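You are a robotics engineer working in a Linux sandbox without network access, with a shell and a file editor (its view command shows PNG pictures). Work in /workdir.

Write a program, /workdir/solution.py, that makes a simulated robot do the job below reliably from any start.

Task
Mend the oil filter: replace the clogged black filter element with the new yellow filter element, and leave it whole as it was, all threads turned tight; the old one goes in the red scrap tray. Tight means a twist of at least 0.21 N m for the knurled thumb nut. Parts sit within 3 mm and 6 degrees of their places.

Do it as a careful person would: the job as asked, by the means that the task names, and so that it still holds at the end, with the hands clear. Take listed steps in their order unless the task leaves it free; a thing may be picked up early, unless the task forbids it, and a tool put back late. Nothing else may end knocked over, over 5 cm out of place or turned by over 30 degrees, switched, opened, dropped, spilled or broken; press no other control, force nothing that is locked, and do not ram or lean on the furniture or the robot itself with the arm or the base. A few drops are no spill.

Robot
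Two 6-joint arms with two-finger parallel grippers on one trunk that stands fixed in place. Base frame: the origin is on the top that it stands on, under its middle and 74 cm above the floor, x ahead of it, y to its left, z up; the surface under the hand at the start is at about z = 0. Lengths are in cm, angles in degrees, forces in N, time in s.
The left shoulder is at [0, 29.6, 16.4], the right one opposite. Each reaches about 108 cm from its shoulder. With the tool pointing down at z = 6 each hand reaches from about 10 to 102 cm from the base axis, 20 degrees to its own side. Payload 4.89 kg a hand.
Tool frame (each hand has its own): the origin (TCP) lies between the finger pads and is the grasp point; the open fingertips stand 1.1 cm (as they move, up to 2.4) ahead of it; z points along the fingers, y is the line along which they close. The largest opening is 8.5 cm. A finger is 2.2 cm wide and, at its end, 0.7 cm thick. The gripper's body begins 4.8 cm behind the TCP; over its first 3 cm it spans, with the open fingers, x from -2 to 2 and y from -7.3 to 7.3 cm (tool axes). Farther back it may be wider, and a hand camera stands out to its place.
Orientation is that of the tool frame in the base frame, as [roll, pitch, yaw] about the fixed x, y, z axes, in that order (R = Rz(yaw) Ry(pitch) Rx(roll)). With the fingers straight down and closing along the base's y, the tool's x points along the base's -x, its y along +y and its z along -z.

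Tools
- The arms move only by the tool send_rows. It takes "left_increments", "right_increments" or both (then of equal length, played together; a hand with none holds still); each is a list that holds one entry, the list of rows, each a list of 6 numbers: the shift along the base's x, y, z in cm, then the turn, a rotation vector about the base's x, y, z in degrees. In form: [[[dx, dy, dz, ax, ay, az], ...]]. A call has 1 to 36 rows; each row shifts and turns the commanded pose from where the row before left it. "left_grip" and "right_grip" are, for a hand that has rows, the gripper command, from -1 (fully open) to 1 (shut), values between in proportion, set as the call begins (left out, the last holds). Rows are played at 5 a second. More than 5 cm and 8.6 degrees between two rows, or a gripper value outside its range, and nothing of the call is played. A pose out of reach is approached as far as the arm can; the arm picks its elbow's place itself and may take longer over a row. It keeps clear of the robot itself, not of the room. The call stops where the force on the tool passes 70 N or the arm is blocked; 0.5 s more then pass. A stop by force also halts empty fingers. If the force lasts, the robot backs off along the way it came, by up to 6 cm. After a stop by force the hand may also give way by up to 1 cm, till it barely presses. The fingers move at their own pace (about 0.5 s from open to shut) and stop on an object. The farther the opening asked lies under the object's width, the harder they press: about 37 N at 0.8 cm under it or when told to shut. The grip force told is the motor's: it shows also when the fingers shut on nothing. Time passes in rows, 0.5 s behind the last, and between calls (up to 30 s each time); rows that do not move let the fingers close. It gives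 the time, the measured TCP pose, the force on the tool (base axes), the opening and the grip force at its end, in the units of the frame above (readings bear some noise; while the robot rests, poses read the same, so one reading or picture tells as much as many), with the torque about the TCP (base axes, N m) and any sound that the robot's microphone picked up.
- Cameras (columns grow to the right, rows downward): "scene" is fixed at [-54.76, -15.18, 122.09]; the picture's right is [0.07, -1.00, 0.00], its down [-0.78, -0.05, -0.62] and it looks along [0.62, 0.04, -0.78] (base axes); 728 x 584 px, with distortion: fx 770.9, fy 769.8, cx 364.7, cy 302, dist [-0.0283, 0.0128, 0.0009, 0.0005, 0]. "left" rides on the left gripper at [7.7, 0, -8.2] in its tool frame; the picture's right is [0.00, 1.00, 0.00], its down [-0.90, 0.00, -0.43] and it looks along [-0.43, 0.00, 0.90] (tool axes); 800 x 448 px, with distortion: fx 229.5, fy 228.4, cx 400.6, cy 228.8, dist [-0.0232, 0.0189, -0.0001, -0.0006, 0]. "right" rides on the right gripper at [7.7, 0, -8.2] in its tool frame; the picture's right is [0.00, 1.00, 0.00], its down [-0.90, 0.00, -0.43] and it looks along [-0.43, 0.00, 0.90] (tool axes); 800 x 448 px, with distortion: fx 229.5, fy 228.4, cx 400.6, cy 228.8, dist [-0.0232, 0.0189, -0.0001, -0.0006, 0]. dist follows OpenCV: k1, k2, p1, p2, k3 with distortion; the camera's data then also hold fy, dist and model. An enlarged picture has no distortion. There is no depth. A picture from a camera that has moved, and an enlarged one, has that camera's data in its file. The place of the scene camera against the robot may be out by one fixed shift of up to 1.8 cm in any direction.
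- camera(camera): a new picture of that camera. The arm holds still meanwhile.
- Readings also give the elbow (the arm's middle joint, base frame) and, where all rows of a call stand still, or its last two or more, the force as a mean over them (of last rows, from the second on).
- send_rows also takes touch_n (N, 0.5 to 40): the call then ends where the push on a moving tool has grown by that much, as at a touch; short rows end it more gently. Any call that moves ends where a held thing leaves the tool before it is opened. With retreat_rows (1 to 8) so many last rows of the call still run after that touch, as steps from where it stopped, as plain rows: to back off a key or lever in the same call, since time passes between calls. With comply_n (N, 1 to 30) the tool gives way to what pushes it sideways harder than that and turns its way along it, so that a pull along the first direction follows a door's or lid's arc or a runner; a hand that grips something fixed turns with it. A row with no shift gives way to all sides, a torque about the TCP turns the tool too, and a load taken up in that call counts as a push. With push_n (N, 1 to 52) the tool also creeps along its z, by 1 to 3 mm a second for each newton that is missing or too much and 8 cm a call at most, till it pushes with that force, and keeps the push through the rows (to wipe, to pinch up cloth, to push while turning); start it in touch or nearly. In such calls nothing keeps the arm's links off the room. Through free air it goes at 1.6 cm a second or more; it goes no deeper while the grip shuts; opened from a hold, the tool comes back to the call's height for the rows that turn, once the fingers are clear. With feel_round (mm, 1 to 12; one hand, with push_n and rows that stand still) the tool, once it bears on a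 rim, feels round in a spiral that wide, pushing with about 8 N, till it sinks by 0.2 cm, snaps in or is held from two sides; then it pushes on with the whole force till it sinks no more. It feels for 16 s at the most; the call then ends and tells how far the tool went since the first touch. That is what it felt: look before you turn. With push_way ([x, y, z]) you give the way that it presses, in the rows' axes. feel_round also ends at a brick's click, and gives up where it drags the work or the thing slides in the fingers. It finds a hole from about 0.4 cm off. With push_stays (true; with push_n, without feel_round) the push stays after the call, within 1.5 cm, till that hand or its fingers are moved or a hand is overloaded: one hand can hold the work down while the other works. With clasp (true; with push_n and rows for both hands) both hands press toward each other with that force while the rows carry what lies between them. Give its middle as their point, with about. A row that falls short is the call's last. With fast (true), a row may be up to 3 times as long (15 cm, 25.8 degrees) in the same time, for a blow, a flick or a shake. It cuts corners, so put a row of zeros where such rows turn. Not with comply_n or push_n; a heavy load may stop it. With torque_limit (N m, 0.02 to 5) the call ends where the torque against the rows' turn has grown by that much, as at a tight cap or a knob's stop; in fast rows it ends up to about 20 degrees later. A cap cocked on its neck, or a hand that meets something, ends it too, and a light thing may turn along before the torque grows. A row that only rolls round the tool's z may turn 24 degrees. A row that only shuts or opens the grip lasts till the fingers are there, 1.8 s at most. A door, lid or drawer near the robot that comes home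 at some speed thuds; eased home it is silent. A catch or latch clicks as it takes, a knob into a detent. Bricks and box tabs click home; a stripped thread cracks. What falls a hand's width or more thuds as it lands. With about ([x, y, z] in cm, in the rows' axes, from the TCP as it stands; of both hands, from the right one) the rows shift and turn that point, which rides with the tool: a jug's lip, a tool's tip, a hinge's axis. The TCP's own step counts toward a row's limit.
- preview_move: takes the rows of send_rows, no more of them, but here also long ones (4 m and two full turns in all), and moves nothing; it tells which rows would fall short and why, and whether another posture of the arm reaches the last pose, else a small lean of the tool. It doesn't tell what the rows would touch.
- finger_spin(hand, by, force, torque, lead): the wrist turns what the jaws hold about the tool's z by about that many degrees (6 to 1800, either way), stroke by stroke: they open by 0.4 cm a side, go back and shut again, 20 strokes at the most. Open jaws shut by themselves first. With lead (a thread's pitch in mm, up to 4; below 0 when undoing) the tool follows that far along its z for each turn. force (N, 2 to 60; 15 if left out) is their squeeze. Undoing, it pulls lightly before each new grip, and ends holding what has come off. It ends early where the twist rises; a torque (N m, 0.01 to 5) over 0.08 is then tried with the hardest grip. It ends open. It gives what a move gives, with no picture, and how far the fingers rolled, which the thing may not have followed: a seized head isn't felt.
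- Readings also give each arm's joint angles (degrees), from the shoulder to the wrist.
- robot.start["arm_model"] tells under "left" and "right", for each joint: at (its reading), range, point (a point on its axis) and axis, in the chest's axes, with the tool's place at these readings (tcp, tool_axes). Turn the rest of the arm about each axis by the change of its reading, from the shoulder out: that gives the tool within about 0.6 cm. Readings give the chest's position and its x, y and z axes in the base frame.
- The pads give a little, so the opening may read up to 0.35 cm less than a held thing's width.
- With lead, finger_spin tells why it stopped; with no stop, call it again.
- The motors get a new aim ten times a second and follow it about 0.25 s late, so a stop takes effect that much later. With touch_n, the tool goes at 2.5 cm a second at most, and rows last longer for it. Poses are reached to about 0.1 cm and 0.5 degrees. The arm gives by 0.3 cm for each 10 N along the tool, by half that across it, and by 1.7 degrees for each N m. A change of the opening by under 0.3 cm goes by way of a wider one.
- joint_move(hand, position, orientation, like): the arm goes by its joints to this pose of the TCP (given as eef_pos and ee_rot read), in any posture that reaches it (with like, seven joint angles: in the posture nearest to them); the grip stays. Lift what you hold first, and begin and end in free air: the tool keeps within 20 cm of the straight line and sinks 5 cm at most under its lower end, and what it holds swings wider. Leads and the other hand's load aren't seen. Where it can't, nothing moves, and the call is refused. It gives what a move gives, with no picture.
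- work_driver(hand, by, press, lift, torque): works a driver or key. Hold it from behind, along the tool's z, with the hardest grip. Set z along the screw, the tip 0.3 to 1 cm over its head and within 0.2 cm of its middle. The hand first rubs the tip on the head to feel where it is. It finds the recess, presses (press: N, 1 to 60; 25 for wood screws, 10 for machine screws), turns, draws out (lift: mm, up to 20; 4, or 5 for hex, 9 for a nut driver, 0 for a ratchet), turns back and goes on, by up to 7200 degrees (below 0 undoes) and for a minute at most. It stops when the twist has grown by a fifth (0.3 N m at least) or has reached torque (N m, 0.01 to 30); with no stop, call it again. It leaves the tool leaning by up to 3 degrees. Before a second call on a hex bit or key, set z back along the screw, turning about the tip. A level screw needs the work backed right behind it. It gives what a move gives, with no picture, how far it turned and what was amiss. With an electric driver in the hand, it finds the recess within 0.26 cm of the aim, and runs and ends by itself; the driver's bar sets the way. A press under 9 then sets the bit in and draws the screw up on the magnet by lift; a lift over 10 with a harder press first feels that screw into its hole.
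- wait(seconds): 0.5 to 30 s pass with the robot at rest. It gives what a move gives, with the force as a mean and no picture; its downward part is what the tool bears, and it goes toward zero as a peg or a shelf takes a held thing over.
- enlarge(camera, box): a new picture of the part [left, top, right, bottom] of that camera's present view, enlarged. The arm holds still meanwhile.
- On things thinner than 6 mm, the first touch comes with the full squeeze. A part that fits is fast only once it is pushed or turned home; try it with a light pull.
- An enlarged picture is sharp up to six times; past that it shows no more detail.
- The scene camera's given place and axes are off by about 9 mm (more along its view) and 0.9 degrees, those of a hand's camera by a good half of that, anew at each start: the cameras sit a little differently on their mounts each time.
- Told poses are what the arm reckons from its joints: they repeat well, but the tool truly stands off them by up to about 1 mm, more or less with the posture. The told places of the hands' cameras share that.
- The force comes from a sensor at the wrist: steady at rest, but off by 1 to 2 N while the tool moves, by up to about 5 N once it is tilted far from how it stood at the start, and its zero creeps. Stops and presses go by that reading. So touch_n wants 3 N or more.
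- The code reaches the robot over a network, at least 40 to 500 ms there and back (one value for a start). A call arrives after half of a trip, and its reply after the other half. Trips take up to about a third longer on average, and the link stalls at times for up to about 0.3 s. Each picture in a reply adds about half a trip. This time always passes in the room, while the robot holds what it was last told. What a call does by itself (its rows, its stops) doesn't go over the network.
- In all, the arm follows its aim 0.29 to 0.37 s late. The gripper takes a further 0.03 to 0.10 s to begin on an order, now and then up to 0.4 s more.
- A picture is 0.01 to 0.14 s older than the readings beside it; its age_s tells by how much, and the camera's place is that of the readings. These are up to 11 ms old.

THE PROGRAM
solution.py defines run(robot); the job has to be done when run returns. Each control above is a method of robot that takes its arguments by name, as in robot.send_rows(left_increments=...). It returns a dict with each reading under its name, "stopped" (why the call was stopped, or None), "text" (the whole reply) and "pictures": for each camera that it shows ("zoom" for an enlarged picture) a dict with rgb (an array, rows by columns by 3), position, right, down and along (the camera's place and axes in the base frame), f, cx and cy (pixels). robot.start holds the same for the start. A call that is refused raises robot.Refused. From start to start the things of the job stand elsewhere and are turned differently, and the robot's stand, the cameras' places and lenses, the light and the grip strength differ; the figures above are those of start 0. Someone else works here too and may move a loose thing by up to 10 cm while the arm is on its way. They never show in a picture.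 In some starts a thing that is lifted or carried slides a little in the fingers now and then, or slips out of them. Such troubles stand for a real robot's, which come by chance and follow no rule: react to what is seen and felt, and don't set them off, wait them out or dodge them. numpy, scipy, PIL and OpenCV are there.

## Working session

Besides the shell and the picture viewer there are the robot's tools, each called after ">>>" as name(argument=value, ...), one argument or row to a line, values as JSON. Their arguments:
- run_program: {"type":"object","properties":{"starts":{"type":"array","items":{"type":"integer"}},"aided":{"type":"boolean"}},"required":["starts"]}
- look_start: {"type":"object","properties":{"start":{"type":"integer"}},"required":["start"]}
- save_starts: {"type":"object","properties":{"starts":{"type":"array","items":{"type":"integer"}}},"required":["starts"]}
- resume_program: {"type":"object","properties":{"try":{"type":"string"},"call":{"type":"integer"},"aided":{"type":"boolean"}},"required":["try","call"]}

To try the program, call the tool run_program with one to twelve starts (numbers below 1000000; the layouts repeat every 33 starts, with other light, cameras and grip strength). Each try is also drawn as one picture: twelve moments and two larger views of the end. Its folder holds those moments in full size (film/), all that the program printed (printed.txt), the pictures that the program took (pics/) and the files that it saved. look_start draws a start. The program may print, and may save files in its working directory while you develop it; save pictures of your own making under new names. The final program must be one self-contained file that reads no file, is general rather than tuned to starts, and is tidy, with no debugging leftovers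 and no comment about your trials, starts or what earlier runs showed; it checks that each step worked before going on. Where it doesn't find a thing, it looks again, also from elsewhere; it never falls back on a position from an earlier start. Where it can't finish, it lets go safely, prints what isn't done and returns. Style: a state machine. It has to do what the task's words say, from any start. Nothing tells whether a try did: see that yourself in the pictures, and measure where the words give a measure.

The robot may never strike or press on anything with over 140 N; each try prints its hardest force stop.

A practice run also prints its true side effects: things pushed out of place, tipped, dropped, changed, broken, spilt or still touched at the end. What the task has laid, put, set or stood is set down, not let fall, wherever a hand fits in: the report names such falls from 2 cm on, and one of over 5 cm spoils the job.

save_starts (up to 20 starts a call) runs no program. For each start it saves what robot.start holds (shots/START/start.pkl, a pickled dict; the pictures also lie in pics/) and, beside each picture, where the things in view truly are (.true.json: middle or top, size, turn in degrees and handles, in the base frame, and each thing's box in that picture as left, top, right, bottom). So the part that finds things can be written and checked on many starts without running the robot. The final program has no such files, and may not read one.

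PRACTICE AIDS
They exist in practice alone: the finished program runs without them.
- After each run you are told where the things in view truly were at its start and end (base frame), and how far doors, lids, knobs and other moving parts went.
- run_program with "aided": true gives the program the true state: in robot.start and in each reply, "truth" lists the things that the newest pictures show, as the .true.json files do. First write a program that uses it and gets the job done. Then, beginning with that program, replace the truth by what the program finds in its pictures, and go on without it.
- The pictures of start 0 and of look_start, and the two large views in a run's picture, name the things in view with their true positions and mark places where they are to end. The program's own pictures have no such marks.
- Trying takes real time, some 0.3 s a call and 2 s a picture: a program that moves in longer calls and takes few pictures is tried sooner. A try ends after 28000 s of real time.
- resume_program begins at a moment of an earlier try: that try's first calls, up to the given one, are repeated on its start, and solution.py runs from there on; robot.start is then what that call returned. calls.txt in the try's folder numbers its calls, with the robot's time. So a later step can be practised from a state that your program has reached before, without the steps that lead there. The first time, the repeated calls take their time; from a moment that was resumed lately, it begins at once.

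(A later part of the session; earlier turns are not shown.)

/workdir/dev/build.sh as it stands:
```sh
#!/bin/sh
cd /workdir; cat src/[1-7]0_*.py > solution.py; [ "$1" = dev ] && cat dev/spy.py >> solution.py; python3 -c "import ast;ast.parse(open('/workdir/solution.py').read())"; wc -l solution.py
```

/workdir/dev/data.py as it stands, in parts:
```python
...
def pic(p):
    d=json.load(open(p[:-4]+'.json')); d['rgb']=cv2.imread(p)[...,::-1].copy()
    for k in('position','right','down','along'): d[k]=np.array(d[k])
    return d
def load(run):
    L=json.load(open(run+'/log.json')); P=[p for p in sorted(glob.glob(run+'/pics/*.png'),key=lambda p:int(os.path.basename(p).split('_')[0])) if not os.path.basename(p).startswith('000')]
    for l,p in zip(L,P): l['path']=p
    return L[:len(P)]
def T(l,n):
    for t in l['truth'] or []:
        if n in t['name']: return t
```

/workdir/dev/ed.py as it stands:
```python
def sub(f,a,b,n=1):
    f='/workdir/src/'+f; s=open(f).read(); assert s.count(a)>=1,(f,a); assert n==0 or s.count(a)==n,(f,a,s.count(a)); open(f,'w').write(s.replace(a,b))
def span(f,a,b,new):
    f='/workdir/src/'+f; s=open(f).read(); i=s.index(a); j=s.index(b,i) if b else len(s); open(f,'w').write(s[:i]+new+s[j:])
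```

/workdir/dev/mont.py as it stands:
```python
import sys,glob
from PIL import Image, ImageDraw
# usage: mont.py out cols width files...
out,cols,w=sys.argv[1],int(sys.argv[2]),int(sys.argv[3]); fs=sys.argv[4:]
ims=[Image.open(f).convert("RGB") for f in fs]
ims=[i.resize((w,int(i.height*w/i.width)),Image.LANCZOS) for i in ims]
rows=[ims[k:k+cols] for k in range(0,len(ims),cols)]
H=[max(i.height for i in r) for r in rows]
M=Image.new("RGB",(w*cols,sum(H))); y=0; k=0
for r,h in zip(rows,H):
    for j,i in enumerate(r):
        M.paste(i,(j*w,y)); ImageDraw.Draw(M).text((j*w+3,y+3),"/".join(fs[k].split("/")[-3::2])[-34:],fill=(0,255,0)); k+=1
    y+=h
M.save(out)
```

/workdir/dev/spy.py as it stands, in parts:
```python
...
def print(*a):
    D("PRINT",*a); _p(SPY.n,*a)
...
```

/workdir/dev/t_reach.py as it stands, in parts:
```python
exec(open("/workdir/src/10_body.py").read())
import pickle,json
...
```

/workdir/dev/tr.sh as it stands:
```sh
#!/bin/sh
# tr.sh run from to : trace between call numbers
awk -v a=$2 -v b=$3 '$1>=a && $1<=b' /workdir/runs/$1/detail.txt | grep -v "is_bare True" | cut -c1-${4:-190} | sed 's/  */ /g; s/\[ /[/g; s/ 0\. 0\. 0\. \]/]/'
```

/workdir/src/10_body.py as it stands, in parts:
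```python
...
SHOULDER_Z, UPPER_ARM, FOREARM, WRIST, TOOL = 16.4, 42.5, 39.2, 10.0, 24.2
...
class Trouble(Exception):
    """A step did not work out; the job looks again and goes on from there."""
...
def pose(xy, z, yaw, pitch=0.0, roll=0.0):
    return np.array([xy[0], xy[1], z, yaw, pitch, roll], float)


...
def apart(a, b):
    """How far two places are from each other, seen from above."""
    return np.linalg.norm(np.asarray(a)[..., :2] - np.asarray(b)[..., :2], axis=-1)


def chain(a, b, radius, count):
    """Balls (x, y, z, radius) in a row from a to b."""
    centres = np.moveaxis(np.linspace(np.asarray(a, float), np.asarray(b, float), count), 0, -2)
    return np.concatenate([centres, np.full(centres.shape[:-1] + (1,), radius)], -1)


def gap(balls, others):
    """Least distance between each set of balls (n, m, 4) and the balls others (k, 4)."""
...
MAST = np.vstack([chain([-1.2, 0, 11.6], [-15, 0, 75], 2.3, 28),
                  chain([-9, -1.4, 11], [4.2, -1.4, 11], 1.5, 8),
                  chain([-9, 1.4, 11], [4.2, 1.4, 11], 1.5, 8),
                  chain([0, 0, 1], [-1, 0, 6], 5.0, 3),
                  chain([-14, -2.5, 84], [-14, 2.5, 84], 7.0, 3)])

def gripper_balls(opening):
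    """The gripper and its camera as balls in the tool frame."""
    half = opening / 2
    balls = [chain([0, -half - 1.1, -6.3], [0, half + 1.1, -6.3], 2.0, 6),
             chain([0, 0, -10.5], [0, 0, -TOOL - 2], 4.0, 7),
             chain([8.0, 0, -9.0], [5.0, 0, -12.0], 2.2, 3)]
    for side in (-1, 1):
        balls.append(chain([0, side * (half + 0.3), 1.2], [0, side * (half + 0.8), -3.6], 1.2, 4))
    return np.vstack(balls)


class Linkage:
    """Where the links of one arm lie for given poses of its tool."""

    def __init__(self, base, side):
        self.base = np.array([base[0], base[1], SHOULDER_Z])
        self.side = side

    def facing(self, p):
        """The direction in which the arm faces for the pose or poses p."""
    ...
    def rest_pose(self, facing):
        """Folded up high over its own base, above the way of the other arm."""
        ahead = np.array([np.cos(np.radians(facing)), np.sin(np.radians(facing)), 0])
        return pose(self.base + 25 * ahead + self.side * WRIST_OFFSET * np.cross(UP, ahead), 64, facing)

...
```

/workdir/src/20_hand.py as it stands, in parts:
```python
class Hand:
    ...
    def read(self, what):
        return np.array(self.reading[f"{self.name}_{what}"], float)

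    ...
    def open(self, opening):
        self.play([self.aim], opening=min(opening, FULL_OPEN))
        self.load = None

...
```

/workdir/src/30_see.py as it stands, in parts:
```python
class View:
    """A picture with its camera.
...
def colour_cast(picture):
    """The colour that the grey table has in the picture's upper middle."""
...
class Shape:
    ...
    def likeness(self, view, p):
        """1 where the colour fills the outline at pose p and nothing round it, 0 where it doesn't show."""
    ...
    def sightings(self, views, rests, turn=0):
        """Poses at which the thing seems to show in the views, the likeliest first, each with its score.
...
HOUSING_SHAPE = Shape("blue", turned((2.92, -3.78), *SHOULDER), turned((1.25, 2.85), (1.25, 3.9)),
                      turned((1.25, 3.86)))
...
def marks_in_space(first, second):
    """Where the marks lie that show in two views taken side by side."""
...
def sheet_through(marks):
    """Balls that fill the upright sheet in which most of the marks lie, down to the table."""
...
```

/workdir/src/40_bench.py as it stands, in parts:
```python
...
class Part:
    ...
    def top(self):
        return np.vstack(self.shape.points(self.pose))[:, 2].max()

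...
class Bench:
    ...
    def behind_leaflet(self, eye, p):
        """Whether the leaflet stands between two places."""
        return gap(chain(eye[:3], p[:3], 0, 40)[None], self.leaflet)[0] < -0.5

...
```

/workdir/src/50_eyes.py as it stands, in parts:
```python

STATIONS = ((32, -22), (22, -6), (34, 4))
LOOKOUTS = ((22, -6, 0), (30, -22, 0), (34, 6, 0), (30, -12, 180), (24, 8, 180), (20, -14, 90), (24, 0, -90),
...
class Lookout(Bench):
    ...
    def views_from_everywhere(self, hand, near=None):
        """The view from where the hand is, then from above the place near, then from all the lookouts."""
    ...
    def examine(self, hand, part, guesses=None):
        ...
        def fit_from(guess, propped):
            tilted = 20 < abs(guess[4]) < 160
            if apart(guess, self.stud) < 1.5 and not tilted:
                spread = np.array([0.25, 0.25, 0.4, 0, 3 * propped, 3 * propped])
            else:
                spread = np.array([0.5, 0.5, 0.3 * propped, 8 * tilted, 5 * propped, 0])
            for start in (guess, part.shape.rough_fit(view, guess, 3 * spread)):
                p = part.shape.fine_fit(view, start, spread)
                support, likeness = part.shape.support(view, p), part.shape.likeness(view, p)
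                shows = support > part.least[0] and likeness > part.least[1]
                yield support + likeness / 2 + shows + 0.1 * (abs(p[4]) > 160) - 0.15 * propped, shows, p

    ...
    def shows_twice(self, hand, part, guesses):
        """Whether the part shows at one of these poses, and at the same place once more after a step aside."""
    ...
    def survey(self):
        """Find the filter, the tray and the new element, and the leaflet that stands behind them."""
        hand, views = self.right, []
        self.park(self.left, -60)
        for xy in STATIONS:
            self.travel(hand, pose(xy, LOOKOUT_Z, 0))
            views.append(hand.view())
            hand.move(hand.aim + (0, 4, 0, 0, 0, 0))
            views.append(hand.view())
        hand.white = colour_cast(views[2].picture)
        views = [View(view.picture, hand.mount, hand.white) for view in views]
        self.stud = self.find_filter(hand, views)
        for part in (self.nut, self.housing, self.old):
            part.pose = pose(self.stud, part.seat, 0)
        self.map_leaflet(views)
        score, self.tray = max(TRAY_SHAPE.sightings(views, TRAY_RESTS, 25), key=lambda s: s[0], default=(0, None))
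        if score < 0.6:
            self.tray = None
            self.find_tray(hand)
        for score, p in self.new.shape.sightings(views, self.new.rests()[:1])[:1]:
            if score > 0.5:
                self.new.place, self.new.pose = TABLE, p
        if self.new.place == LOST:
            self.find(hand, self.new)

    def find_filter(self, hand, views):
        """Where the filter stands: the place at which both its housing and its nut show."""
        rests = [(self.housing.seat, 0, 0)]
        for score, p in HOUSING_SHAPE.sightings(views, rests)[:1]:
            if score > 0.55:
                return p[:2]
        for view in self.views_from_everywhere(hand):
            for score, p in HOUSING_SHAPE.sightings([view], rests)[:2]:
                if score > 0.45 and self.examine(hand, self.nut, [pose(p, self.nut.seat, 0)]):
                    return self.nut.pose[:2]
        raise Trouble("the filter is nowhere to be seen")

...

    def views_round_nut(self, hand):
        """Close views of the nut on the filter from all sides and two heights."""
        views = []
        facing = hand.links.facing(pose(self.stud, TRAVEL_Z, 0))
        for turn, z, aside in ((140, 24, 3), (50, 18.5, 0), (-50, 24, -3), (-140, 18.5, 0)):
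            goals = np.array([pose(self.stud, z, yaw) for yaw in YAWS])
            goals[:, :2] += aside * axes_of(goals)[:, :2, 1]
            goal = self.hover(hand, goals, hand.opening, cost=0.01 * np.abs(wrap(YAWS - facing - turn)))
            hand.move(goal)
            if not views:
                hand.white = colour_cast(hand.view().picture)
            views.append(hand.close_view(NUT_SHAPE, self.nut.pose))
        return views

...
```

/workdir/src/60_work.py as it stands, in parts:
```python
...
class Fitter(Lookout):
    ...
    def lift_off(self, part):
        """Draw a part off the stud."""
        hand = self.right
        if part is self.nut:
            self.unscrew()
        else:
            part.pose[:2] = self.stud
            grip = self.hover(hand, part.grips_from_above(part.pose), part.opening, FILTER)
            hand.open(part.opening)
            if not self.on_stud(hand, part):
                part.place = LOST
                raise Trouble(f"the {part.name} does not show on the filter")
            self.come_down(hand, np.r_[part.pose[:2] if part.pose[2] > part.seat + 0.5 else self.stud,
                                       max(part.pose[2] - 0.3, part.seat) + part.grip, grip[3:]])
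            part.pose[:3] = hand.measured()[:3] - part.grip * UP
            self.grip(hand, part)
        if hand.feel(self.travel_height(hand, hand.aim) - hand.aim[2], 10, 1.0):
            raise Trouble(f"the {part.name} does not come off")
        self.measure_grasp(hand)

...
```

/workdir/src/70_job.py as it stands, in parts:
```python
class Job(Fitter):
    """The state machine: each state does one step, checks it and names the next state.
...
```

```bash
cd /workdir; dev/tr.sh 022_start133 120 262 220
```

```text
125 217.1 pull_at_nut 9.5 [-0.9 -0.8 0. ] [26.05 -9.98 15.07] 13.47 
126 221.3 turn_nut False [0.3 -0.8 -0.7] 0.03 
132 232.4 pull_at_nut 10.6 [-0.4 -0.7 -0.2] [26.04 -9.98 15.2 ] 13.58 
133 236.7 turn_nut False [0.2 -0.4 -0.3] 0.0 
139 247.9 pull_at_nut 1.1 [-0.4 -0.2 -1.1] [26.06 -10. 15.18] 13.65 
141 252.4 ! heard: thud | stopped in row 5 (right hand): the held thing left the tool [26.03, -10.04, 19.83] [0.0, -0.3, -0.7] 0.0
141 252.4 PRINT Trouble: the thumb nut does not come off.
141 252.4 recover
143 255.0 remove_nut
143 255.0 find right thumb nut
145 255.0 examine right thumb nut False [26.03 -10.02 18.3 -112.7 0.1 -0.2 ] sup 0.7 lik 0.0 ERR [6.53 1.78 16.8 ] 90 
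146 255.0 examine right thumb nut True [19.51 -11.84 1.6 325.15 90. 0. ] sup 0.88 lik 0.76 ERR [0.01 -0.04 0.1 ] 90 
148 260.0 examine right thumb nut False [19.51 -11.84 1.6 325.15 90. 0. ] sup 0.72 lik 0.58 ERR [0.01 -0.04 0.1 ] 90 
150 261.7 examine right thumb nut False [19.51 -11.84 1.6 325.15 90. 0. ] sup 0.63 lik 0.23 ERR [0.01 -0.04 0.1 ] 90 
152 269.7 hover right [26.03 -10.02 32. 67.3 0. 0. ] clr 10.8 -45 
154 269.7 examine right thumb nut False [19.51 -11.84 1.6 325.15 90. 0. ] sup 0.53 lik 0.0 ERR [0.01 -0.04 0.1 ] 90 
155 269.7 examine right thumb nut True [19.55 -11.8 1.6 324.94 90. 0. ] sup 0.98 lik 0.73 ERR [0.05 -0. 0.1 ] 90 
157 274.8 examine right thumb nut True [19.58 -11.79 1.6 325.18 90. 0. ] sup 0.97 lik 0.82 ERR [0.08 0.01 0.1 ] 90 
158 276.5 bring_in_reach thumb nut
158 276.5 drag_clear thumb nut
159 278.9 hover right thumb nut [20.35 -11.59 5.56 15. 0. 0. ] clr 0.8 -45 
162 288.9 ! stopped in row 10 (right hand): touch [20.34, -11.59, 5.51] [0.5, -0.2, 0.6] 0.0
165 295.4 find right thumb nut
167 295.4 examine right thumb nut False [19.58 -11.79 1.6 325.18 90. 0. ] sup 0.36 lik 0.0 ERR [3.28 1.71 0. ] 90 
168 295.4 examine right thumb nut True [16.32 -13.53 1.6 316.56 90. 0. ] sup 0.98 lik 0.94 ERR [0.02 -0.03 0. ] 90 
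170 299.4 examine right thumb nut True [16.29 -13.54 1.6 316.15 90. 0. ] sup 0.98 lik 0.96 ERR [-0.01 -0.04 0. ] 90 
171 301.1 pick_up right thumb nut [[17.07 -14.3 2.72 -43.85 45. 0. ]]
172 304.0 hover right thumb nut [17.07 -14.3 2.72 -43.85 45. 0. ] clr -1.7 -45 
175 310.8 examine right thumb nut True [16.31 -13.58 1.6 316.75 90. 0. ] sup 0.97 lik 0.79 ERR [0.01 -0.08 0. ] 90 
177 314.9 ! stopped in row 6 (right hand): touch [17.11, -14.36, 4.33] [0.5, -0.2, 0.8] 4.84
177 314.9 PRINT Trouble: the fingers met something on the way to the thumb nut.
177 314.9 recover
179 323.1 remove_nut
179 323.1 find right thumb nut
181 323.1 examine right thumb nut False [16.31 -13.58 1.6 316.75 90. 0. ] sup 0.28 lik 0.0 ERR [0.01 -0.08 0. ] 90 
183 331.1 hover right [16.31 -13.58 32. 136.9 0. 0. ] clr 10.8 -45 
185 331.1 examine right thumb nut False [16.31 -13.58 1.6 316.75 90. 0. ] sup 0.51 lik 0.0 ERR [0.01 -0.08 0. ] 90 
186 331.1 examine right thumb nut True [16.3 -13.45 1.6 316.59 90. 0. ] sup 0.96 lik 0.85 ERR [-0. 0.05 0. ] 90 
188 335.6 examine right thumb nut True [16.3 -13.47 1.6 316.64 90. 0. ] sup 0.97 lik 0.94 ERR [0. 0.03 0. ] 90 
189 337.3 bring_in_reach thumb nut
189 337.3 pick_up right thumb nut [[17.1 -14.22 2.72 -43.36 45. 0. ]]
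190 343.0 hover right thumb nut [17.1 -14.22 2.72 -43.36 45. 0. ] clr -0.3 -45 
193 349.5 examine right thumb nut True [16.3 -13.58 1.6 316.72 90. 0. ] sup 1.0 lik 0.76 ERR [-0. -0.08 0. ] 90 
196 354.6 ! stopped in row 6 (right hand): touch [17.09, -14.41, 4.29] [0.1, -1.6, 0.3] 4.84
196 354.6 PRINT Trouble: the fingers met something on the way to the thumb nut.
196 354.6 recover
198 362.9 remove_nut
198 362.9 find right thumb nut
200 362.9 examine right thumb nut False [16.3 -13.58 1.6 316.72 90. 0. ] sup 0.27 lik 0.0 ERR [-0. -0.08 0. ] 90 
202 370.9 hover right [16.3 -13.58 32. 136.4 0. 0. ] clr 10.8 -45 
204 370.9 examine right thumb nut False [16.3 -13.58 1.6 316.72 90. 0. ] sup 0.5 lik 0.0 ERR [-0. -0.08 0. ] 90 
205 370.9 examine right thumb nut True [16.3 -13.48 1.6 316.63 90. 0. ] sup 0.92 lik 0.87 ERR [-0. 0.02 0. ] 90 
207 375.3 examine right thumb nut True [16.31 -13.47 1.6 316.77 90. 0. ] sup 0.94 lik 0.94 ERR [0.01 0.03 0. ] 90 
208 377.0 bring_in_reach thumb nut
208 377.0 pick_up right thumb nut [[17.1 -14.22 2.72 -43.23 45. 0. ]]
209 382.7 hover right thumb nut [17.1 -14.22 2.72 -43.23 45. 0. ] clr -0.3 -45 
212 389.3 examine right thumb nut True [16.29 -13.61 1.6 316.68 90. 0. ] sup 0.96 lik 0.77 ERR [-0.01 -0.11 0. ] 90 
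216 395.5 ! stopped in row 6 (right hand): touch [17.08, -14.37, 4.23] [-0.2, -0.3, 0.7] 4.84
216 395.5 PRINT Trouble: the fingers met something on the way to the thumb nut.
216 395.5 recover
218 403.8 remove_nut
218 403.8 find right thumb nut
220 403.8 examine right thumb nut False [16.29 -13.61 1.6 316.68 90. 0. ] sup 0.28 lik 0.0 ERR [-0.01 -0.11 0. ] 90 
222 411.9 hover right [16.29 -13.61 32. 136.8 0. 0. ] clr 10.8 -45 
224 411.9 examine right thumb nut False [16.29 -13.61 1.6 316.68 90. 0. ] sup 0.51 lik 0.0 ERR [-0.01 -0.11 0. ] 90 
225 411.9 examine right thumb nut True [16.3 -13.48 1.6 316.66 90. 0. ] sup 0.94 lik 0.85 ERR [0. 0.02 0. ] 90 
227 416.2 examine right thumb nut True [16.3 -13.47 1.6 316.73 90. 0. ] sup 0.93 lik 0.93 ERR [-0. 0.03 0. ] 90 
228 417.8 bring_in_reach thumb nut
228 417.8 drag_clear thumb nut
229 422.0 hover right thumb nut [17.07 -13.26 5.56 15. 0. 0. ] clr 2.5 -45 
232 432.0 ! stopped in row 10 (right hand): touch [17.22, -13.29, 5.5] [0.1, -0.9, 1.0] 0.0
235 438.2 find right thumb nut
237 438.2 examine right thumb nut False [16.3 -13.47 1.6 316.73 90. 0. ] sup 0.47 lik 0.0 ERR [2.7 -0.87 0.7 ] 0 
238 438.2 examine right thumb nut True [13.66 -12.67 0.85] sup 1.0 lik 0.97 ERR [0.06 -0.07 -0.05] 0 
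240 442.3 examine right thumb nut True [13.7 -12.67 0.85] sup 1.0 lik 0.98 ERR [0.1 -0.07 -0.05] 0 
241 444.0 remove_housing
241 444.0 lift_off housing
242 445.9 hover right [26.04 -9.98 9. 15. 0. 0. ] clr 3.6 -45 
244 447.5 examine right housing True [26.01 -10. 8.12] sup 0.99 lik 0.9 ERR [0.01 0. 0.02] 0 
252 464.4 measure_grasp right True [-0.02 -0.03 -1.02 0.2 ] [25.96 -10.03 18.8 ] sup 0.87 lik 0.81 ERR [-0.04 -0.03 0. ] 0 
252 464.4 set_aside right
252 464.4 free_spot right (array([36., -24.]), '.') 
253 467.1 hover right [36. -23.97 4.92 15. -0.2 0. ] clr 5.2 -45 
254 467.1 measure_grasp right True [-0.01 -0.04 -1.03 0.2 ] [35.98 -23.97 18.77] sup 0.84 lik 0.79 ERR [-0.02 0.03 -0.03] 0 
258 474.9 ! stopped in row 10 (right hand): touch [36.07, -23.92, 4.85] [0.2, 0.3, 0.9] 5.72
259 474.9 measure_grasp right True [-0.08 -0.03 -0.98 0.2 ] [36. -23.97 3.86] sup 0.87 lik 0.7 ERR [0. -0.07 -0.04] 0 
259 474.9 lower right -0.04 [0.2 0.3 0.9] sup 0 lik 0 
262 478.4 examine right housing True [36.06 -23.98 3.9 15. 0. 0. ] sup 0.86 lik 0.91 ERR [0.06 -0.08 0. ] 0 
262 478.4 bring_in_reach housing
262 478.4 scrap_old_element
262 478.4 lift_off old element
```

```bash
cd /workdir; cat runs/022_start17/detail.txt | head -30; cat runs/022_start23/detail.txt | head -10; ls runs/022_start17/pics; cat dev/off.py dev/data.py
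```

```text
  0    0.0  look_round
  2    2.4   survey
 18   21.6    hover right [22. -6. 40.  0.  0.  0.] clr 10.8 -60 
 20   21.6  Traceback (most recent call last):
  File "solution.py", line 1688, in run
    try: JOB.run()
         ~~~~~~~^^
  File "solution.py", line 1599, in run
    went_through, following = self.attempt(state)
                              ~~~~~~~~~~~~^^^^^^^
  File "solution.py", line 1583, in attempt
    return True, action()
                 ~~~~~~^^
  File "solution.py", line 1643, in g
    try: r=f(self,*a,**k)
           ~^^^^^^^^^^^^^
  File "solution.py", line 1472, in look_round
    self.survey()
    ~~~~~~~~~~~^^
  File "solution.py", line 1643, in g
    try: r=f(self,*a,**k)
           ~^^^^^^^^^^^^^
  File "solution.py", line 1036, in survey
    self.stud = self.find_filter(hand, views)
                ~~~~~~~~~~~~~~~~^^^^^^^^^^^^^
  File "solution.py", line 1058, in find_filter
    if score > 0.45 and self.examine(hand, self.nut, [pose(p, self.nut.seat, 0)]):
                        ~~~~~~~~~~~~^^^^^^^^^^^^^^^^^^^^^^^^^^^^^^^^^^^^^^^^^^^^^
  File "solution.py", line 1643, in g
    try: r=f(self,*a,**k)
  0    0.0  look_round
  2    2.1   survey
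 18   21.1  Traceback (most recent call last):
  File "solution.py", line 1688, in run
    try: JOB.run()
         ~~~~~~~^^
  File "solution.py", line 1599, in run
    went_through, following = self.attempt(state)
                              ~~~~~~~~~~~~^^^^^^^
  File "solution.py", line 1583, in attempt
000_left.json
000_left.png
000_right.json
000_right.png
000_scene.json
000_scene.png
007_right.json
007_right.png
010_right.json
010_right.png
012_right.json
012_right.png
014_right.json
014_right.png
017_right.json
017_right.png
019_right.json
019_right.png
020_right.json
020_right.png
022_right.json
022_right.png
023_zoom.json
023_zoom.png
import sys,pickle,time; sys.path.insert(0,'/workdir/dev')
from data import *
g=lib('10','20','30','40','50','60','70'); globals().update(g)
np.set_printoptions(precision=2,suppress=True,linewidth=200)
class R:
    start=pickle.load(open('/workdir/shots/0/start.pkl','rb'))
def job(run):
    J=Job(R); L=load(run)
    J.stud=np.array([T(l,'hous') for l in L if T(l,'hous')][0]['centre'][:2])
    t=[t for l in L for t in l['truth'] if 'tray' in t['name'] and 'centre' in t][0]; J.tray=pose(t['centre'],1.4,t['yaw'])
    e=[T(l,'yellow') for l in L if T(l,'yellow')][0]; J.new.pose=pose(e['centre'],2.9,0); J.new.place=TABLE
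    J.left.aim=J.left.links.rest_pose(-45); J.left.resting=-45
    J.map_leaflet([View(pic(l['path']),np.zeros(6),np.ones(3)) for l in L[:6]])
    return J
import json,glob,numpy as np,cv2,os,sys
def lib(*names):
    g={}
    exec("".join(open(f).read() for n in names for f in sorted(glob.glob(f'/workdir/src/{n}*.py'))),g); return g
def pic(p):
    d=json.load(open(p[:-4]+'.json')); d['rgb']=cv2.imread(p)[...,::-1].copy()
    for k in('position','right','down','along'): d[k]=np.array(d[k])
    return d
def load(run):
    L=json.load(open(run+'/log.json')); P=[p for p in sorted(glob.glob(run+'/pics/*.png'),key=lambda p:int(os.path.basename(p).split('_')[0])) if not os.path.basename(p).startswith('000')]
    for l,p in zip(L,P): l['path']=p
    return L[:len(P)]
def T(l,n):
    for t in l['truth'] or []:
        if n in t['name']: return t
```

```bash
cd /workdir; ls runs/022_start133 runs/022_start133/film; sed -n 170,180p runs/022_start133/calls.txt | cut -c1-200; python3 -c "
import cv2,glob
for f in sorted(glob.glob('runs/022_start133/film/*'))[:2]: print(f,cv2.imread(f).shape if f.endswith(('png','jpg')) else '')"
```

```text
runs/022_start133:
calls.txt
detail.txt
film
film.png
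log.json
pics
printed.txt
solution.py

runs/022_start133/film:
00_0s.png
01_37s.png
02_71s.png
03_97s.png
04_140s.png
05_200s.png
06_286s.png
07_404s.png
08_559s.png
09_666s.png
10_780s.png
11_867s.png
170 299.6 s enlarge
171 301.1 s send_rows
172 304.0 s send_rows
173 305.2 s send_rows
174 310.8 s send_rows
175 311.0 s enlarge
176 312.3 s send_rows
177 314.9 s send_rows
178 316.1 s wait
179 323.1 s send_rows
180 323.4 s camera
runs/022_start133/film/00_0s.png (400, 640, 3)
runs/022_start133/film/01_37s.png (400, 640, 3)
```

```bash
cd /workdir; rm -f dev/a.png; python3 -c "
import cv2,numpy as np
im=cv2.imread('start0/pics/000_scene.png'); print(im.shape)
fs=[cv2.imread('runs/022_start133/film/'+n) for n in ('04_140s.png','06_286s.png','07_404s.png','11_867s.png')]
fs=[cv2.resize(f,None,fx=1.5,fy=1.5,interpolation=cv2.INTER_CUBIC) for f in fs]
cv2.imwrite('dev/a.png',np.vstack([np.hstack(fs[:2]),np.hstack(fs[2:])]))"; ls dev/a.png
```

```text
(584, 728, 3)
dev/a.png
```

View /workdir/dev/a.png

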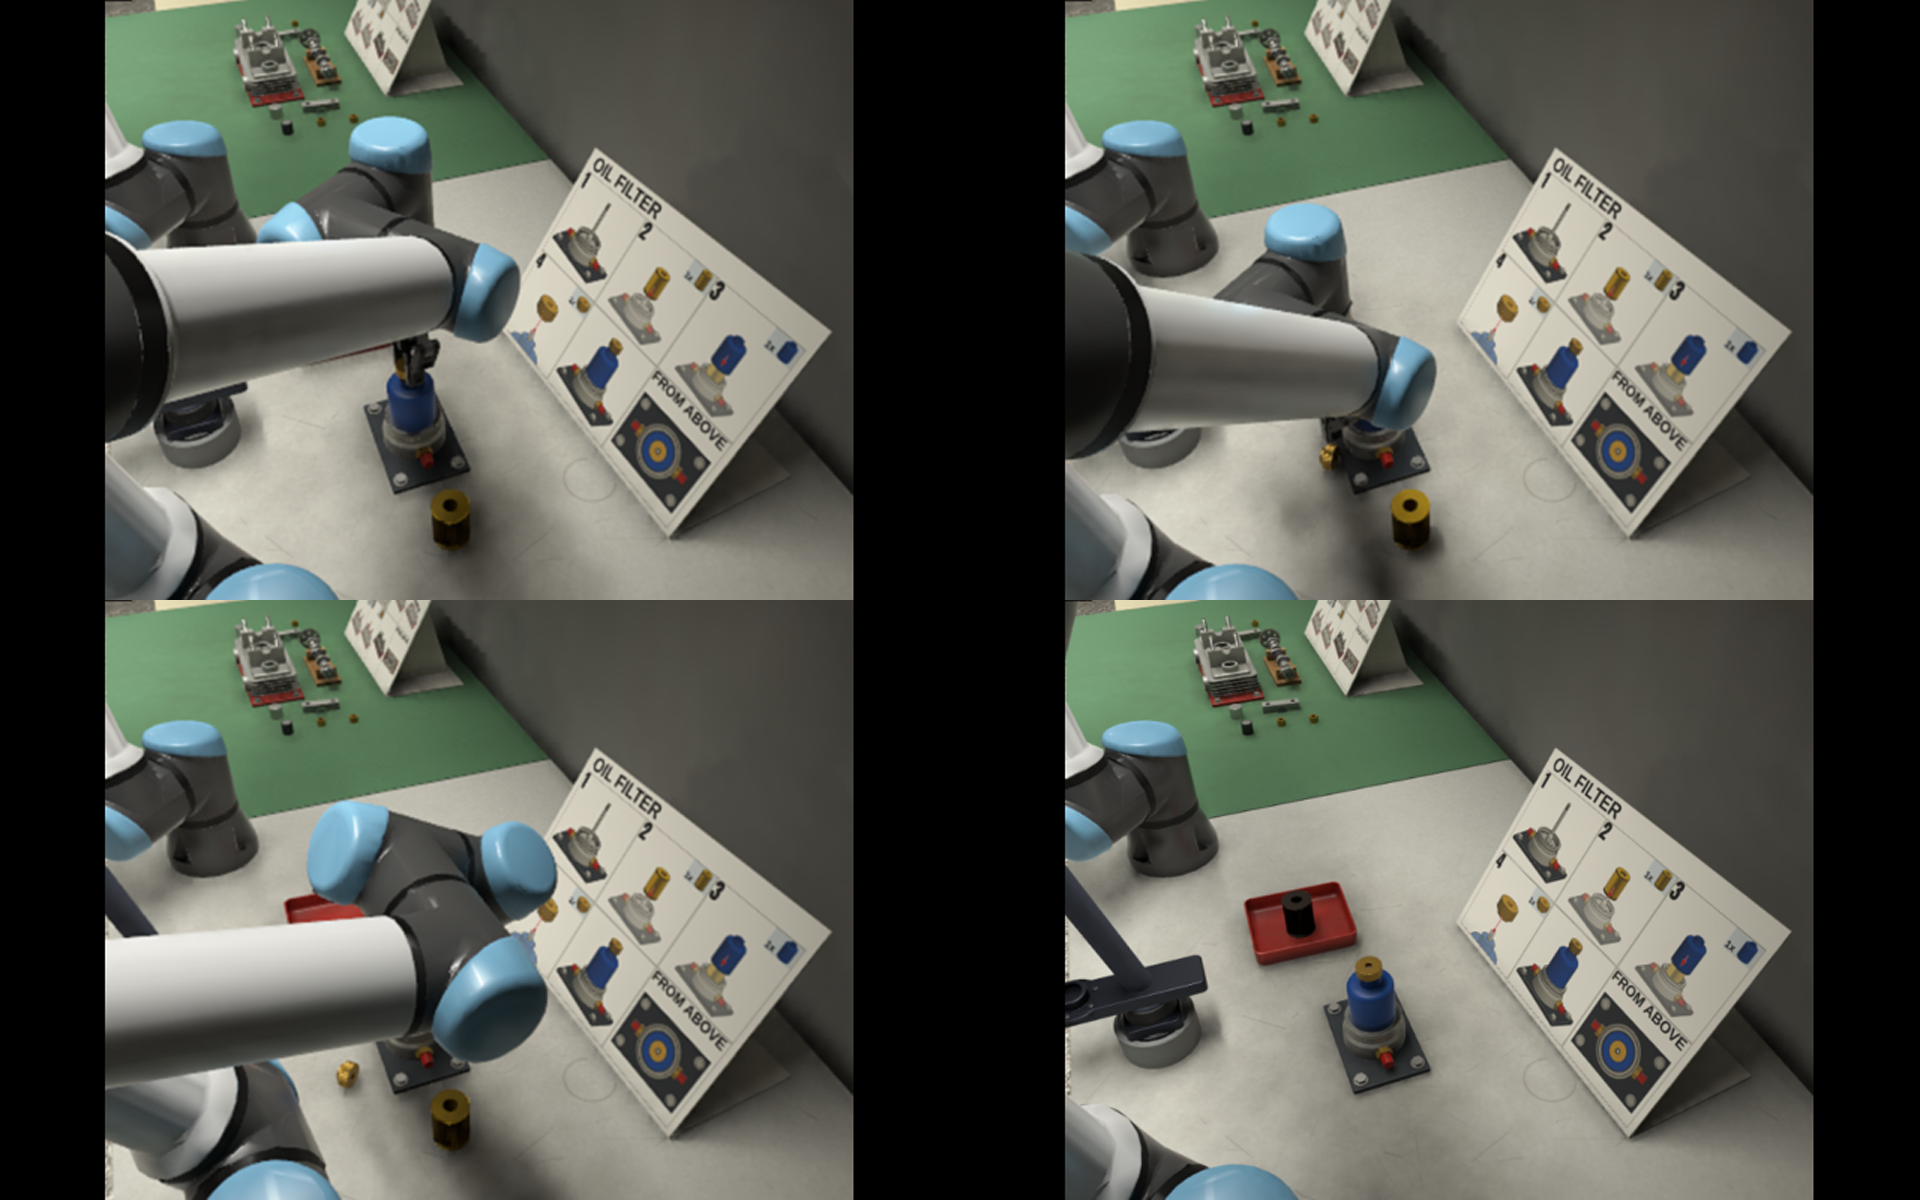

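```bash
cd /workdir
cat > /tmp/t.py <<'E'
exec(open('/workdir/dev/off.py').read())
import glob
for run in sorted(glob.glob('/workdir/runs/0[12][4-9,0-2]_start*')):
    if not os.path.exists(run+'/log.json'): continue
    L=load(run)
    if len(L)<6 or 'survey' not in L[0].get('tag','survey'): continue
    if run[-20:].split('/')[-1][:3] not in('022',): continue
    w=colour_cast(pic(L[2]['path']))
    views=[View(pic(l['path']),np.zeros(6),w) for l in L[:6]]
    tr=[T(l,'hous') for l in L if T(l,'hous')][0]['centre']
    S=HOUSING_SHAPE.sightings(views,[(8.1,0,0)])
    print(run[-16:],w,tr,[(round(s,2),p[:2].round(1)) for s,p in S[:8]])
    print([round(HOUSING_SHAPE.likeness(v,S[0][1]),2) for v in views])
E
python3 /tmp/t.py; rm -f dev/a.png; python3 dev/mont.py dev/a.png 2 800 runs/022_start17/pics/0{07,12,17}_right.png $(ls runs/022_start23/pics/*_right.png | sed -n '2p;4p;6p')
```

```text
uns/022_start133 [1.01 1.02 0.96] [26.0, -10.0, 8.1] [(np.float64(0.57), array([ 25.7, -10.2])), (np.float64(0.57), array([ 25.6, -10.3])), (np.float64(0.56), array([ 25.8, -10.3])), (np.float64(0.55), array([ 25.9, -10.2])), (np.float64(0.54), array([ 25.9, -10.2])), (np.float64(0.51), array([ 26.2, -10.5])), (np.float64(0.33), array([ 51. , -15.1])), (np.float64(0.33), array([ 50.8, -12.6]))]
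[np.float64(0.46), np.float64(0.45), np.float64(0.53), np.float64(0.56), np.float64(0.57), np.float64(0.59)]
uns/022_start134 [1.07 1.   0.92] [11.0, 0.0, 8.1] [(np.float64(0.89), array([11.1, -0.1])), (np.float64(0.89), array([11.1, -0. ])), (np.float64(0.48), array([12.4,  0.7])), (np.float64(0.46), array([12.7,  0.4])), (np.float64(0.33), array([ 29.7, -14.5])), (np.float64(0.32), array([ 29. , -14.2])), (np.float64(0.29), array([ 29.2, -12.2])), (np.float64(0.28), array([ 47.6, -35.8]))]
[np.float64(0.76), np.float64(0.72), np.float64(0.93), np.float64(0.98), np.float64(0.43), np.float64(0.42)]
runs/022_start17 [1.03 1.01 0.96] [6.0, -10.0, 8.1] [(np.float64(0.32), array([  6.2, -10. ])), (np.float64(0.29), array([ 30.3, -15.6])), (np.float64(0.29), array([  5.5, -10.3])), (np.float64(0.24), array([ 48.8, -37.4])), (np.float64(0.13), array([ 47.7, -34.8])), (np.float64(0.12), array([ 42.6, -29.1]))]
[np.float64(0.0), np.float64(0.0), np.float64(0.46), np.float64(0.49), np.float64(0.0), np.float64(0.0)]
runs/022_start23 [1.05 1.01 0.94] [18.4, -9.9, 8.1] [(np.float64(0.53), array([ 18.8, -10.7])), (np.float64(0.53), array([ 18.8, -10.7])), (np.float64(0.53), array([ 18.9, -10.4])), (np.float64(0.53), array([ 18.9, -10.8])), (np.float64(0.51), array([ 18.6, -10.3])), (np.float64(0.51), array([ 18.6, -10.3])), (np.float64(0.29), array([42.5, -2.8])), (np.float64(0.29), array([43.1, -1.4]))]
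[np.float64(0.51), np.float64(0.48), np.float64(0.5), np.float64(0.49), np.float64(0.52), np.float64(0.57)]
```

View /workdir/dev/a.png

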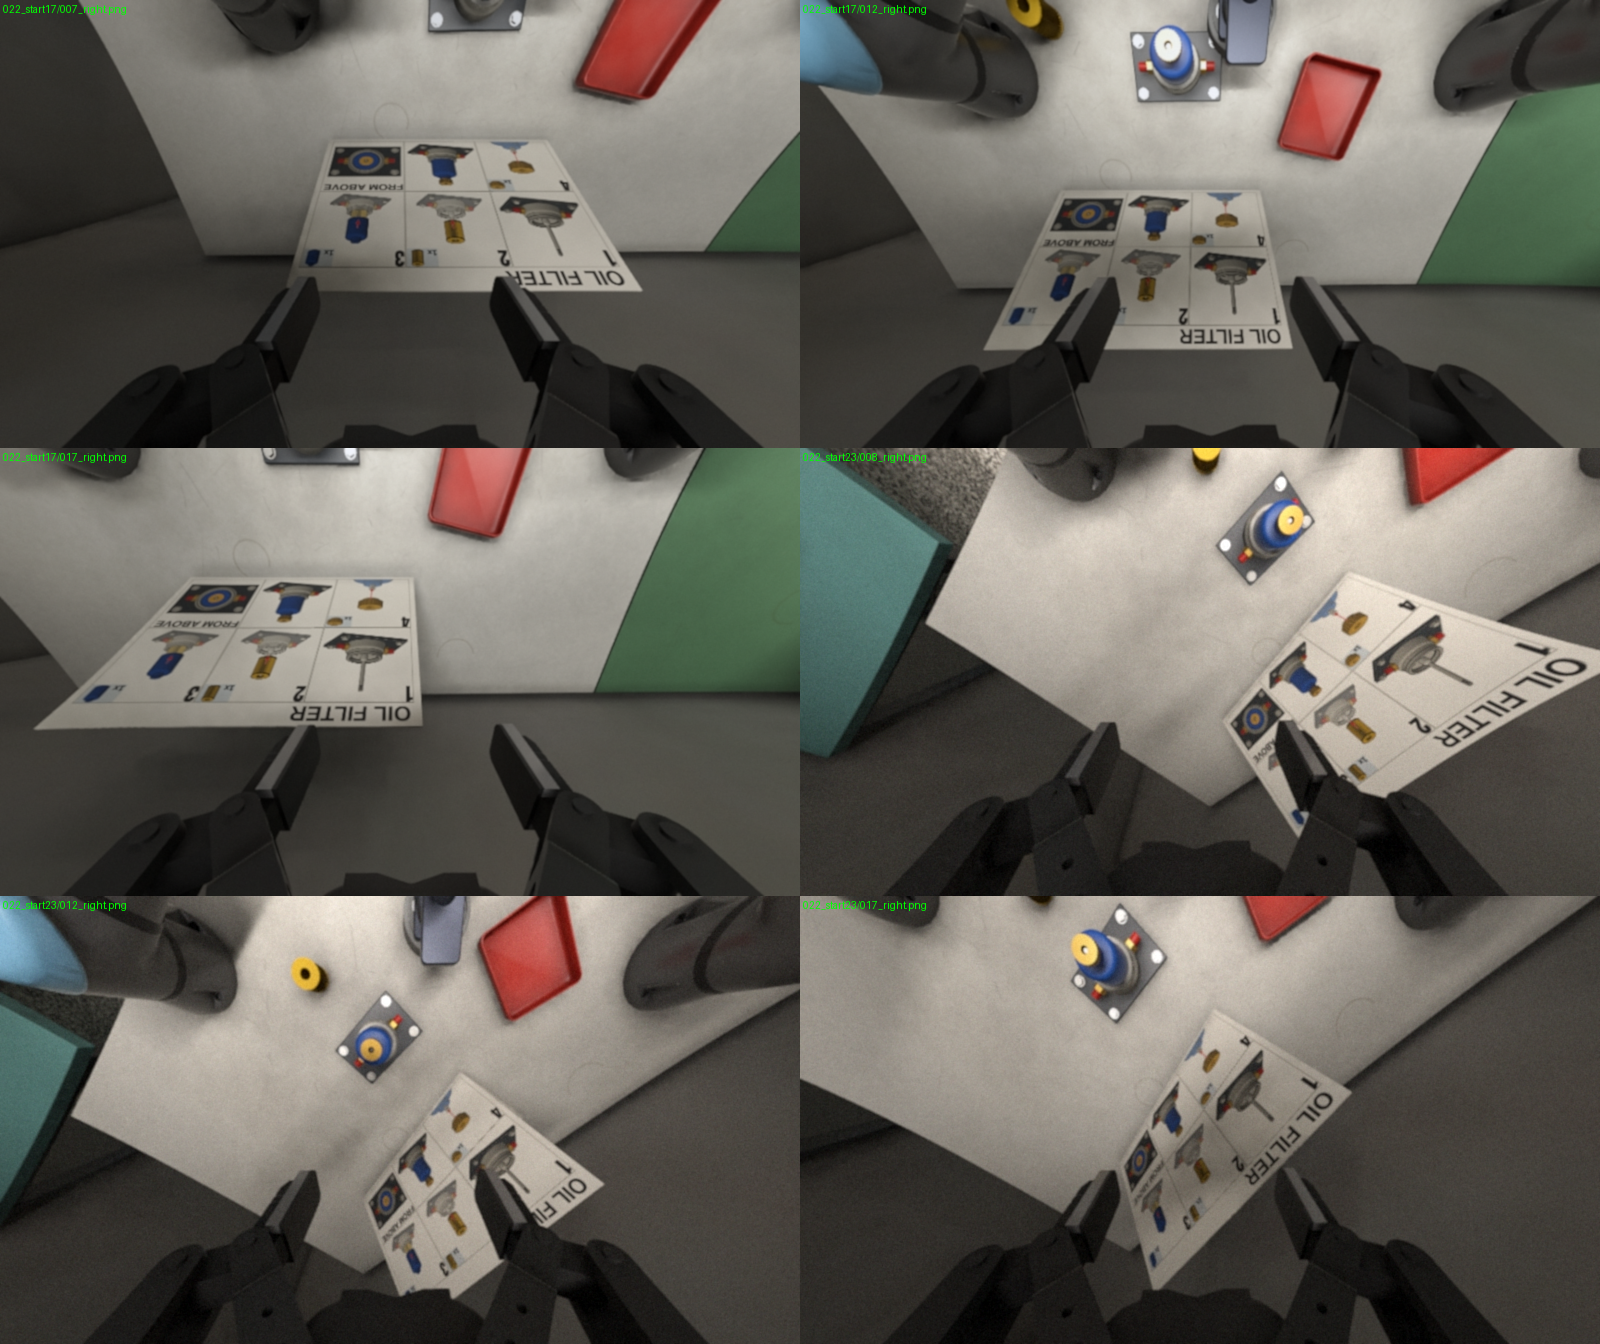

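```bash
cd /workdir; cat > /tmp/e.py <<'E'
import sys; sys.path.insert(0,'/workdir/dev')
from ed import *
span('10_body.py','def gripper_balls','class Linkage','''def gripper_balls(opening):
    """The gripper and its camera as balls in the tool frame; the last eight are the fingers."""
    half = opening / 2
    balls = [chain([0, -3, -6.8], [0, 3, -6.8], 2.0, 4),
             chain([0, 0, -10.5], [0, 0, -TOOL - 2], 4.0, 7),
             chain([8.0, 0, -9.0], [5.0, 0, -12.0], 2.2, 3)]
    balls += [chain([0, side * (half + 1.6), -3.6], [0, side * (4.9 + half / 4), -6.4 - half / 2], 1.5, 3)
              for side in (-1, 1)]
    balls += [chain([0, side * (half + 0.3), 1.2], [0, side * (half + 0.6), -2.4], 1.2, 4) for side in (-1, 1)]
    return np.vstack(balls)


''')
sub('50_eyes.py','STATIONS = ((32, -22), (22, -6), (34, 4))','STATIONS = ((32, -22), (34, 4), (21, -9))')
sub('50_eyes.py','if apart(guess, self.stud) < 1.5 and not tilted:','if guess[2] > part.seat - 1 and not tilted:')
sub('50_eyes.py','''        hand.white = colour_cast(views[2].picture)
''','''        hand.white = colour_cast(views[-1].picture)
''')
sub('50_eyes.py','''        self.stud = self.find_filter(hand, views)
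        for part in (self.nut, self.housing, self.old):
            part.pose = pose(self.stud, part.seat, 0)
        self.map_leaflet(views)
''','''        self.map_leaflet(views)
        self.stud = self.find_filter(hand)
        for part in (self.nut, self.housing, self.old):
            part.pose = pose(self.stud, part.seat, 0)
''')
span('50_eyes.py','    def find_filter','    def views_round_nut','''    def find_filter(self, hand):
        """Where the filter stands: the place at which its housing shows with the nut on top."""
        for view in self.views_from_everywhere(hand):
            sightings = HOUSING_SHAPE.sightings([view], [(self.housing.seat, 0, 0)])
            for p in [p for score, p in sightings if score > 0.25 and not self.behind_leaflet(view.position, p)][:3]:
                if self.shows_twice(hand, self.nut, [pose(p, self.nut.seat, 0)]):
                    return self.nut.pose[:2]
        raise Trouble("the filter is nowhere to be seen")

    def map_leaflet(self, views):
        marks = np.vstack([marks_in_space(*pair) for pair in zip(views[::2], views[1::2])])
        robot = np.vstack([MAST, self.left.balls()])
        apart_from_robot = gap(np.c_[marks, np.zeros(len(marks))][:, None], robot) > 3
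        self.leaflet = sheet_through(marks[apart_from_robot & (marks[:, 2] > 2) & (marks[:, 2] < 35)])

''')
sub('60_work.py','''            raise Trouble(f"the {part.name} does not come off")''','''            raise Trouble(f"the {part.name} did not come up: {hand.reading['stopped']}")''')
E
python3 /tmp/e.py; cat dev/eval_map.py | head -30
cat > /tmp/t.py <<'E'
exec(open('/workdir/dev/off.py').read())
import glob
for run in sorted(glob.glob('/workdir/runs/0[12]*_start*')):
    if not os.path.exists(run+'/log.json') or run.split('/')[-1][:3] not in ('014','015','022'): continue
    L=load(run)
    if len(L)<6: continue
    J=Job(R); J.left.aim=J.left.links.rest_pose(-60)
    w=colour_cast(pic(L[3]['path']))
    views=[View(pic(l['path']),np.zeros(6),w) for l in L[:6]]
    J.map_leaflet(views)
    tr=np.array([T(l,'hous') for l in L if T(l,'hous')][0]['centre'])
    v=views[3]
    S=[(s,p) for s,p in HOUSING_SHAPE.sightings([v],[(8.1,0,0)]) if s>.1 and not J.behind_leaflet(v.position,p)]
    print(run[-12:],v.position,len(J.leaflet),round(apart(J.leaflet,tr).min(),1) if len(J.leaflet) else None,[(round(float(s),2),(p[:2]-tr[:2]).round(1)) for s,p in S[:4]])
E
python3 /tmp/t.py
```

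```text
import sys; sys.path.insert(0,'/workdir/dev')
from data import *
g=lib('10','30'); globals().update(g)
from scipy.spatial.transform import Rotation as R
for run in sys.argv[1:]:
    L=load(run)[:6]; V=[View(pic(l['path']),np.zeros(6),np.ones(3)) for l in L]
    lf=[T(l,'leaflet') for l in load(run) if T(l,'leaflet')]
    if not lf: print(run,'no truth'); continue
    lf=lf[0]; st=[T(l,'hous') for l in L if T(l,'hous')][0]['centre']
    m=np.vstack([marks_in_space(*p) for p in zip(V[::2],V[1::2])]); m=m[(m[:,2]>2)&(m[:,2]<35)&(apart(m,st)>8.6)]
    b=sheet_through(m)
    loc=(b[:,:3]-lf['centre'])@R.from_euler('z',lf['yaw'],degrees=True).as_matrix()
    print(run,len(m),len(b),loc.min(0).round(1),loc.max(0).round(1))
014_start100 [14.35 -2.09 48.06] 221 21.5 [(0.54, array([ 1.4, -1.2])), (0.31, array([24.3, -2.2]))]
014_start101 [14.33 -2.07 48.09] 208 13.8 [(0.96, array([-0.5, -0.2]))]
014_start102 [14.28 -2.01 48.04] 221 14.0 [(0.83, array([ 0.3, -0.1]))]
014_start103 [14.36 -1.99 48.1 ] 221 19.2 [(0.5, array([0.5, 0.2])), (0.27, array([21.3,  1.3]))]
014_start104 [14.26 -2.01 48.03] 238 22.6 [(0.91, array([-1.1, -0.2]))]
014_start105 [14.29 -1.96 48.1 ] 221 22.1 [(0.52, array([ 0.4, -0.4]))]
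014_start106 [14.14 -1.99 47.9 ] 221 17.4 [(0.89, array([-1.2, -0.4]))]
014_start107 [14.34 -2.08 48.05] 221 16.7 [(0.59, array([ 0.5, -0.8])), (0.28, array([ 18.3, -14.3]))]
014_start108 [14.29 -2.08 48.06] 221 20.7 [(0.87, array([0. , 0.6])), (0.31, array([22.6, -3.2]))]
014_start109 [14.25 -1.9  48.1 ] 204 20.8 [(0.54, array([ 0.5, -0.3]))]
014_start110 [14.23 -1.9  48.03] 221 16.1 [(0.89, array([ 0.4, -0.1])), (0.36, array([20.4, -1.9])), (0.29, array([ 12.5, -15. ]))]
/014_start99 [14.22 -1.91 48.05] 208 17.2 [(0.52, array([-0.1,  1. ]))]
015_start111 [14.23 -1.89 48.08] 221 15.7 [(0.5, array([ 0.1, -0. ]))]
015_start112 [14.31 -2.11 48.05] 198 24.6 [(0.52, array([ 0.5, -0.6]))]
015_start113 [14.21 -1.88 48.06] 221 17.6 [(0.96, array([-0. ,  0.7])), (0.32, array([19.7,  0.8]))]
015_start116 [14.2  -1.89 48.08] 221 22.8 [(0.48, array([0.7, 0.3]))]
015_start119 [14.2  -1.94 48.08] 221 22.6 [(0.48, array([0.2, 0.5]))]
015_start120 [14.22 -2.   48.09] 221 20.9 [(0.91, array([-0.8, -0.1])), (0.29, array([22.3, -1.5]))]
015_start122 [14.28 -1.88 48.08] 208 18.1 [(0.53, array([-0.2,  0.9]))]
015_start124 [14.35 -1.93 48.11] 234 25.1 [(0.59, array([0.8, 0.8]))]
015_start125 [14.33 -1.89 48.1 ] 208 15.0 [(0.85, array([0.4, 0.3])), (0.3, array([14.8,  5.6]))]
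015_start127 [14.31 -2.05 48.11] 221 16.1 [(0.5, array([ 0.2, -0.4])), (0.3, array([17.2, 10.5]))]
022_start133 [14.26 -2.05 48.05] 221 20.4 [(0.55, array([ 0.2, -0.5])), (0.3, array([23.5, -2.1]))]
022_start134 [14.26 -1.89 48.05] 221 14.3 [(0.98, array([ 0.1, -0.1])), (0.3, array([ 18.2, -12.1]))]
/022_start17 [14.31 -1.98 48.11] 221 21.6 [(0.49, array([0.2, 0. ]))]
/022_start23 [14.28 -2.   48.12] 208 17.7 [(0.48, array([ 0.2, -0.4]))]
```

```bash
cd /workdir; dev/build.sh dev; ls dev/drop.json 2>/dev/null
```

```text
1687 solution.py
```

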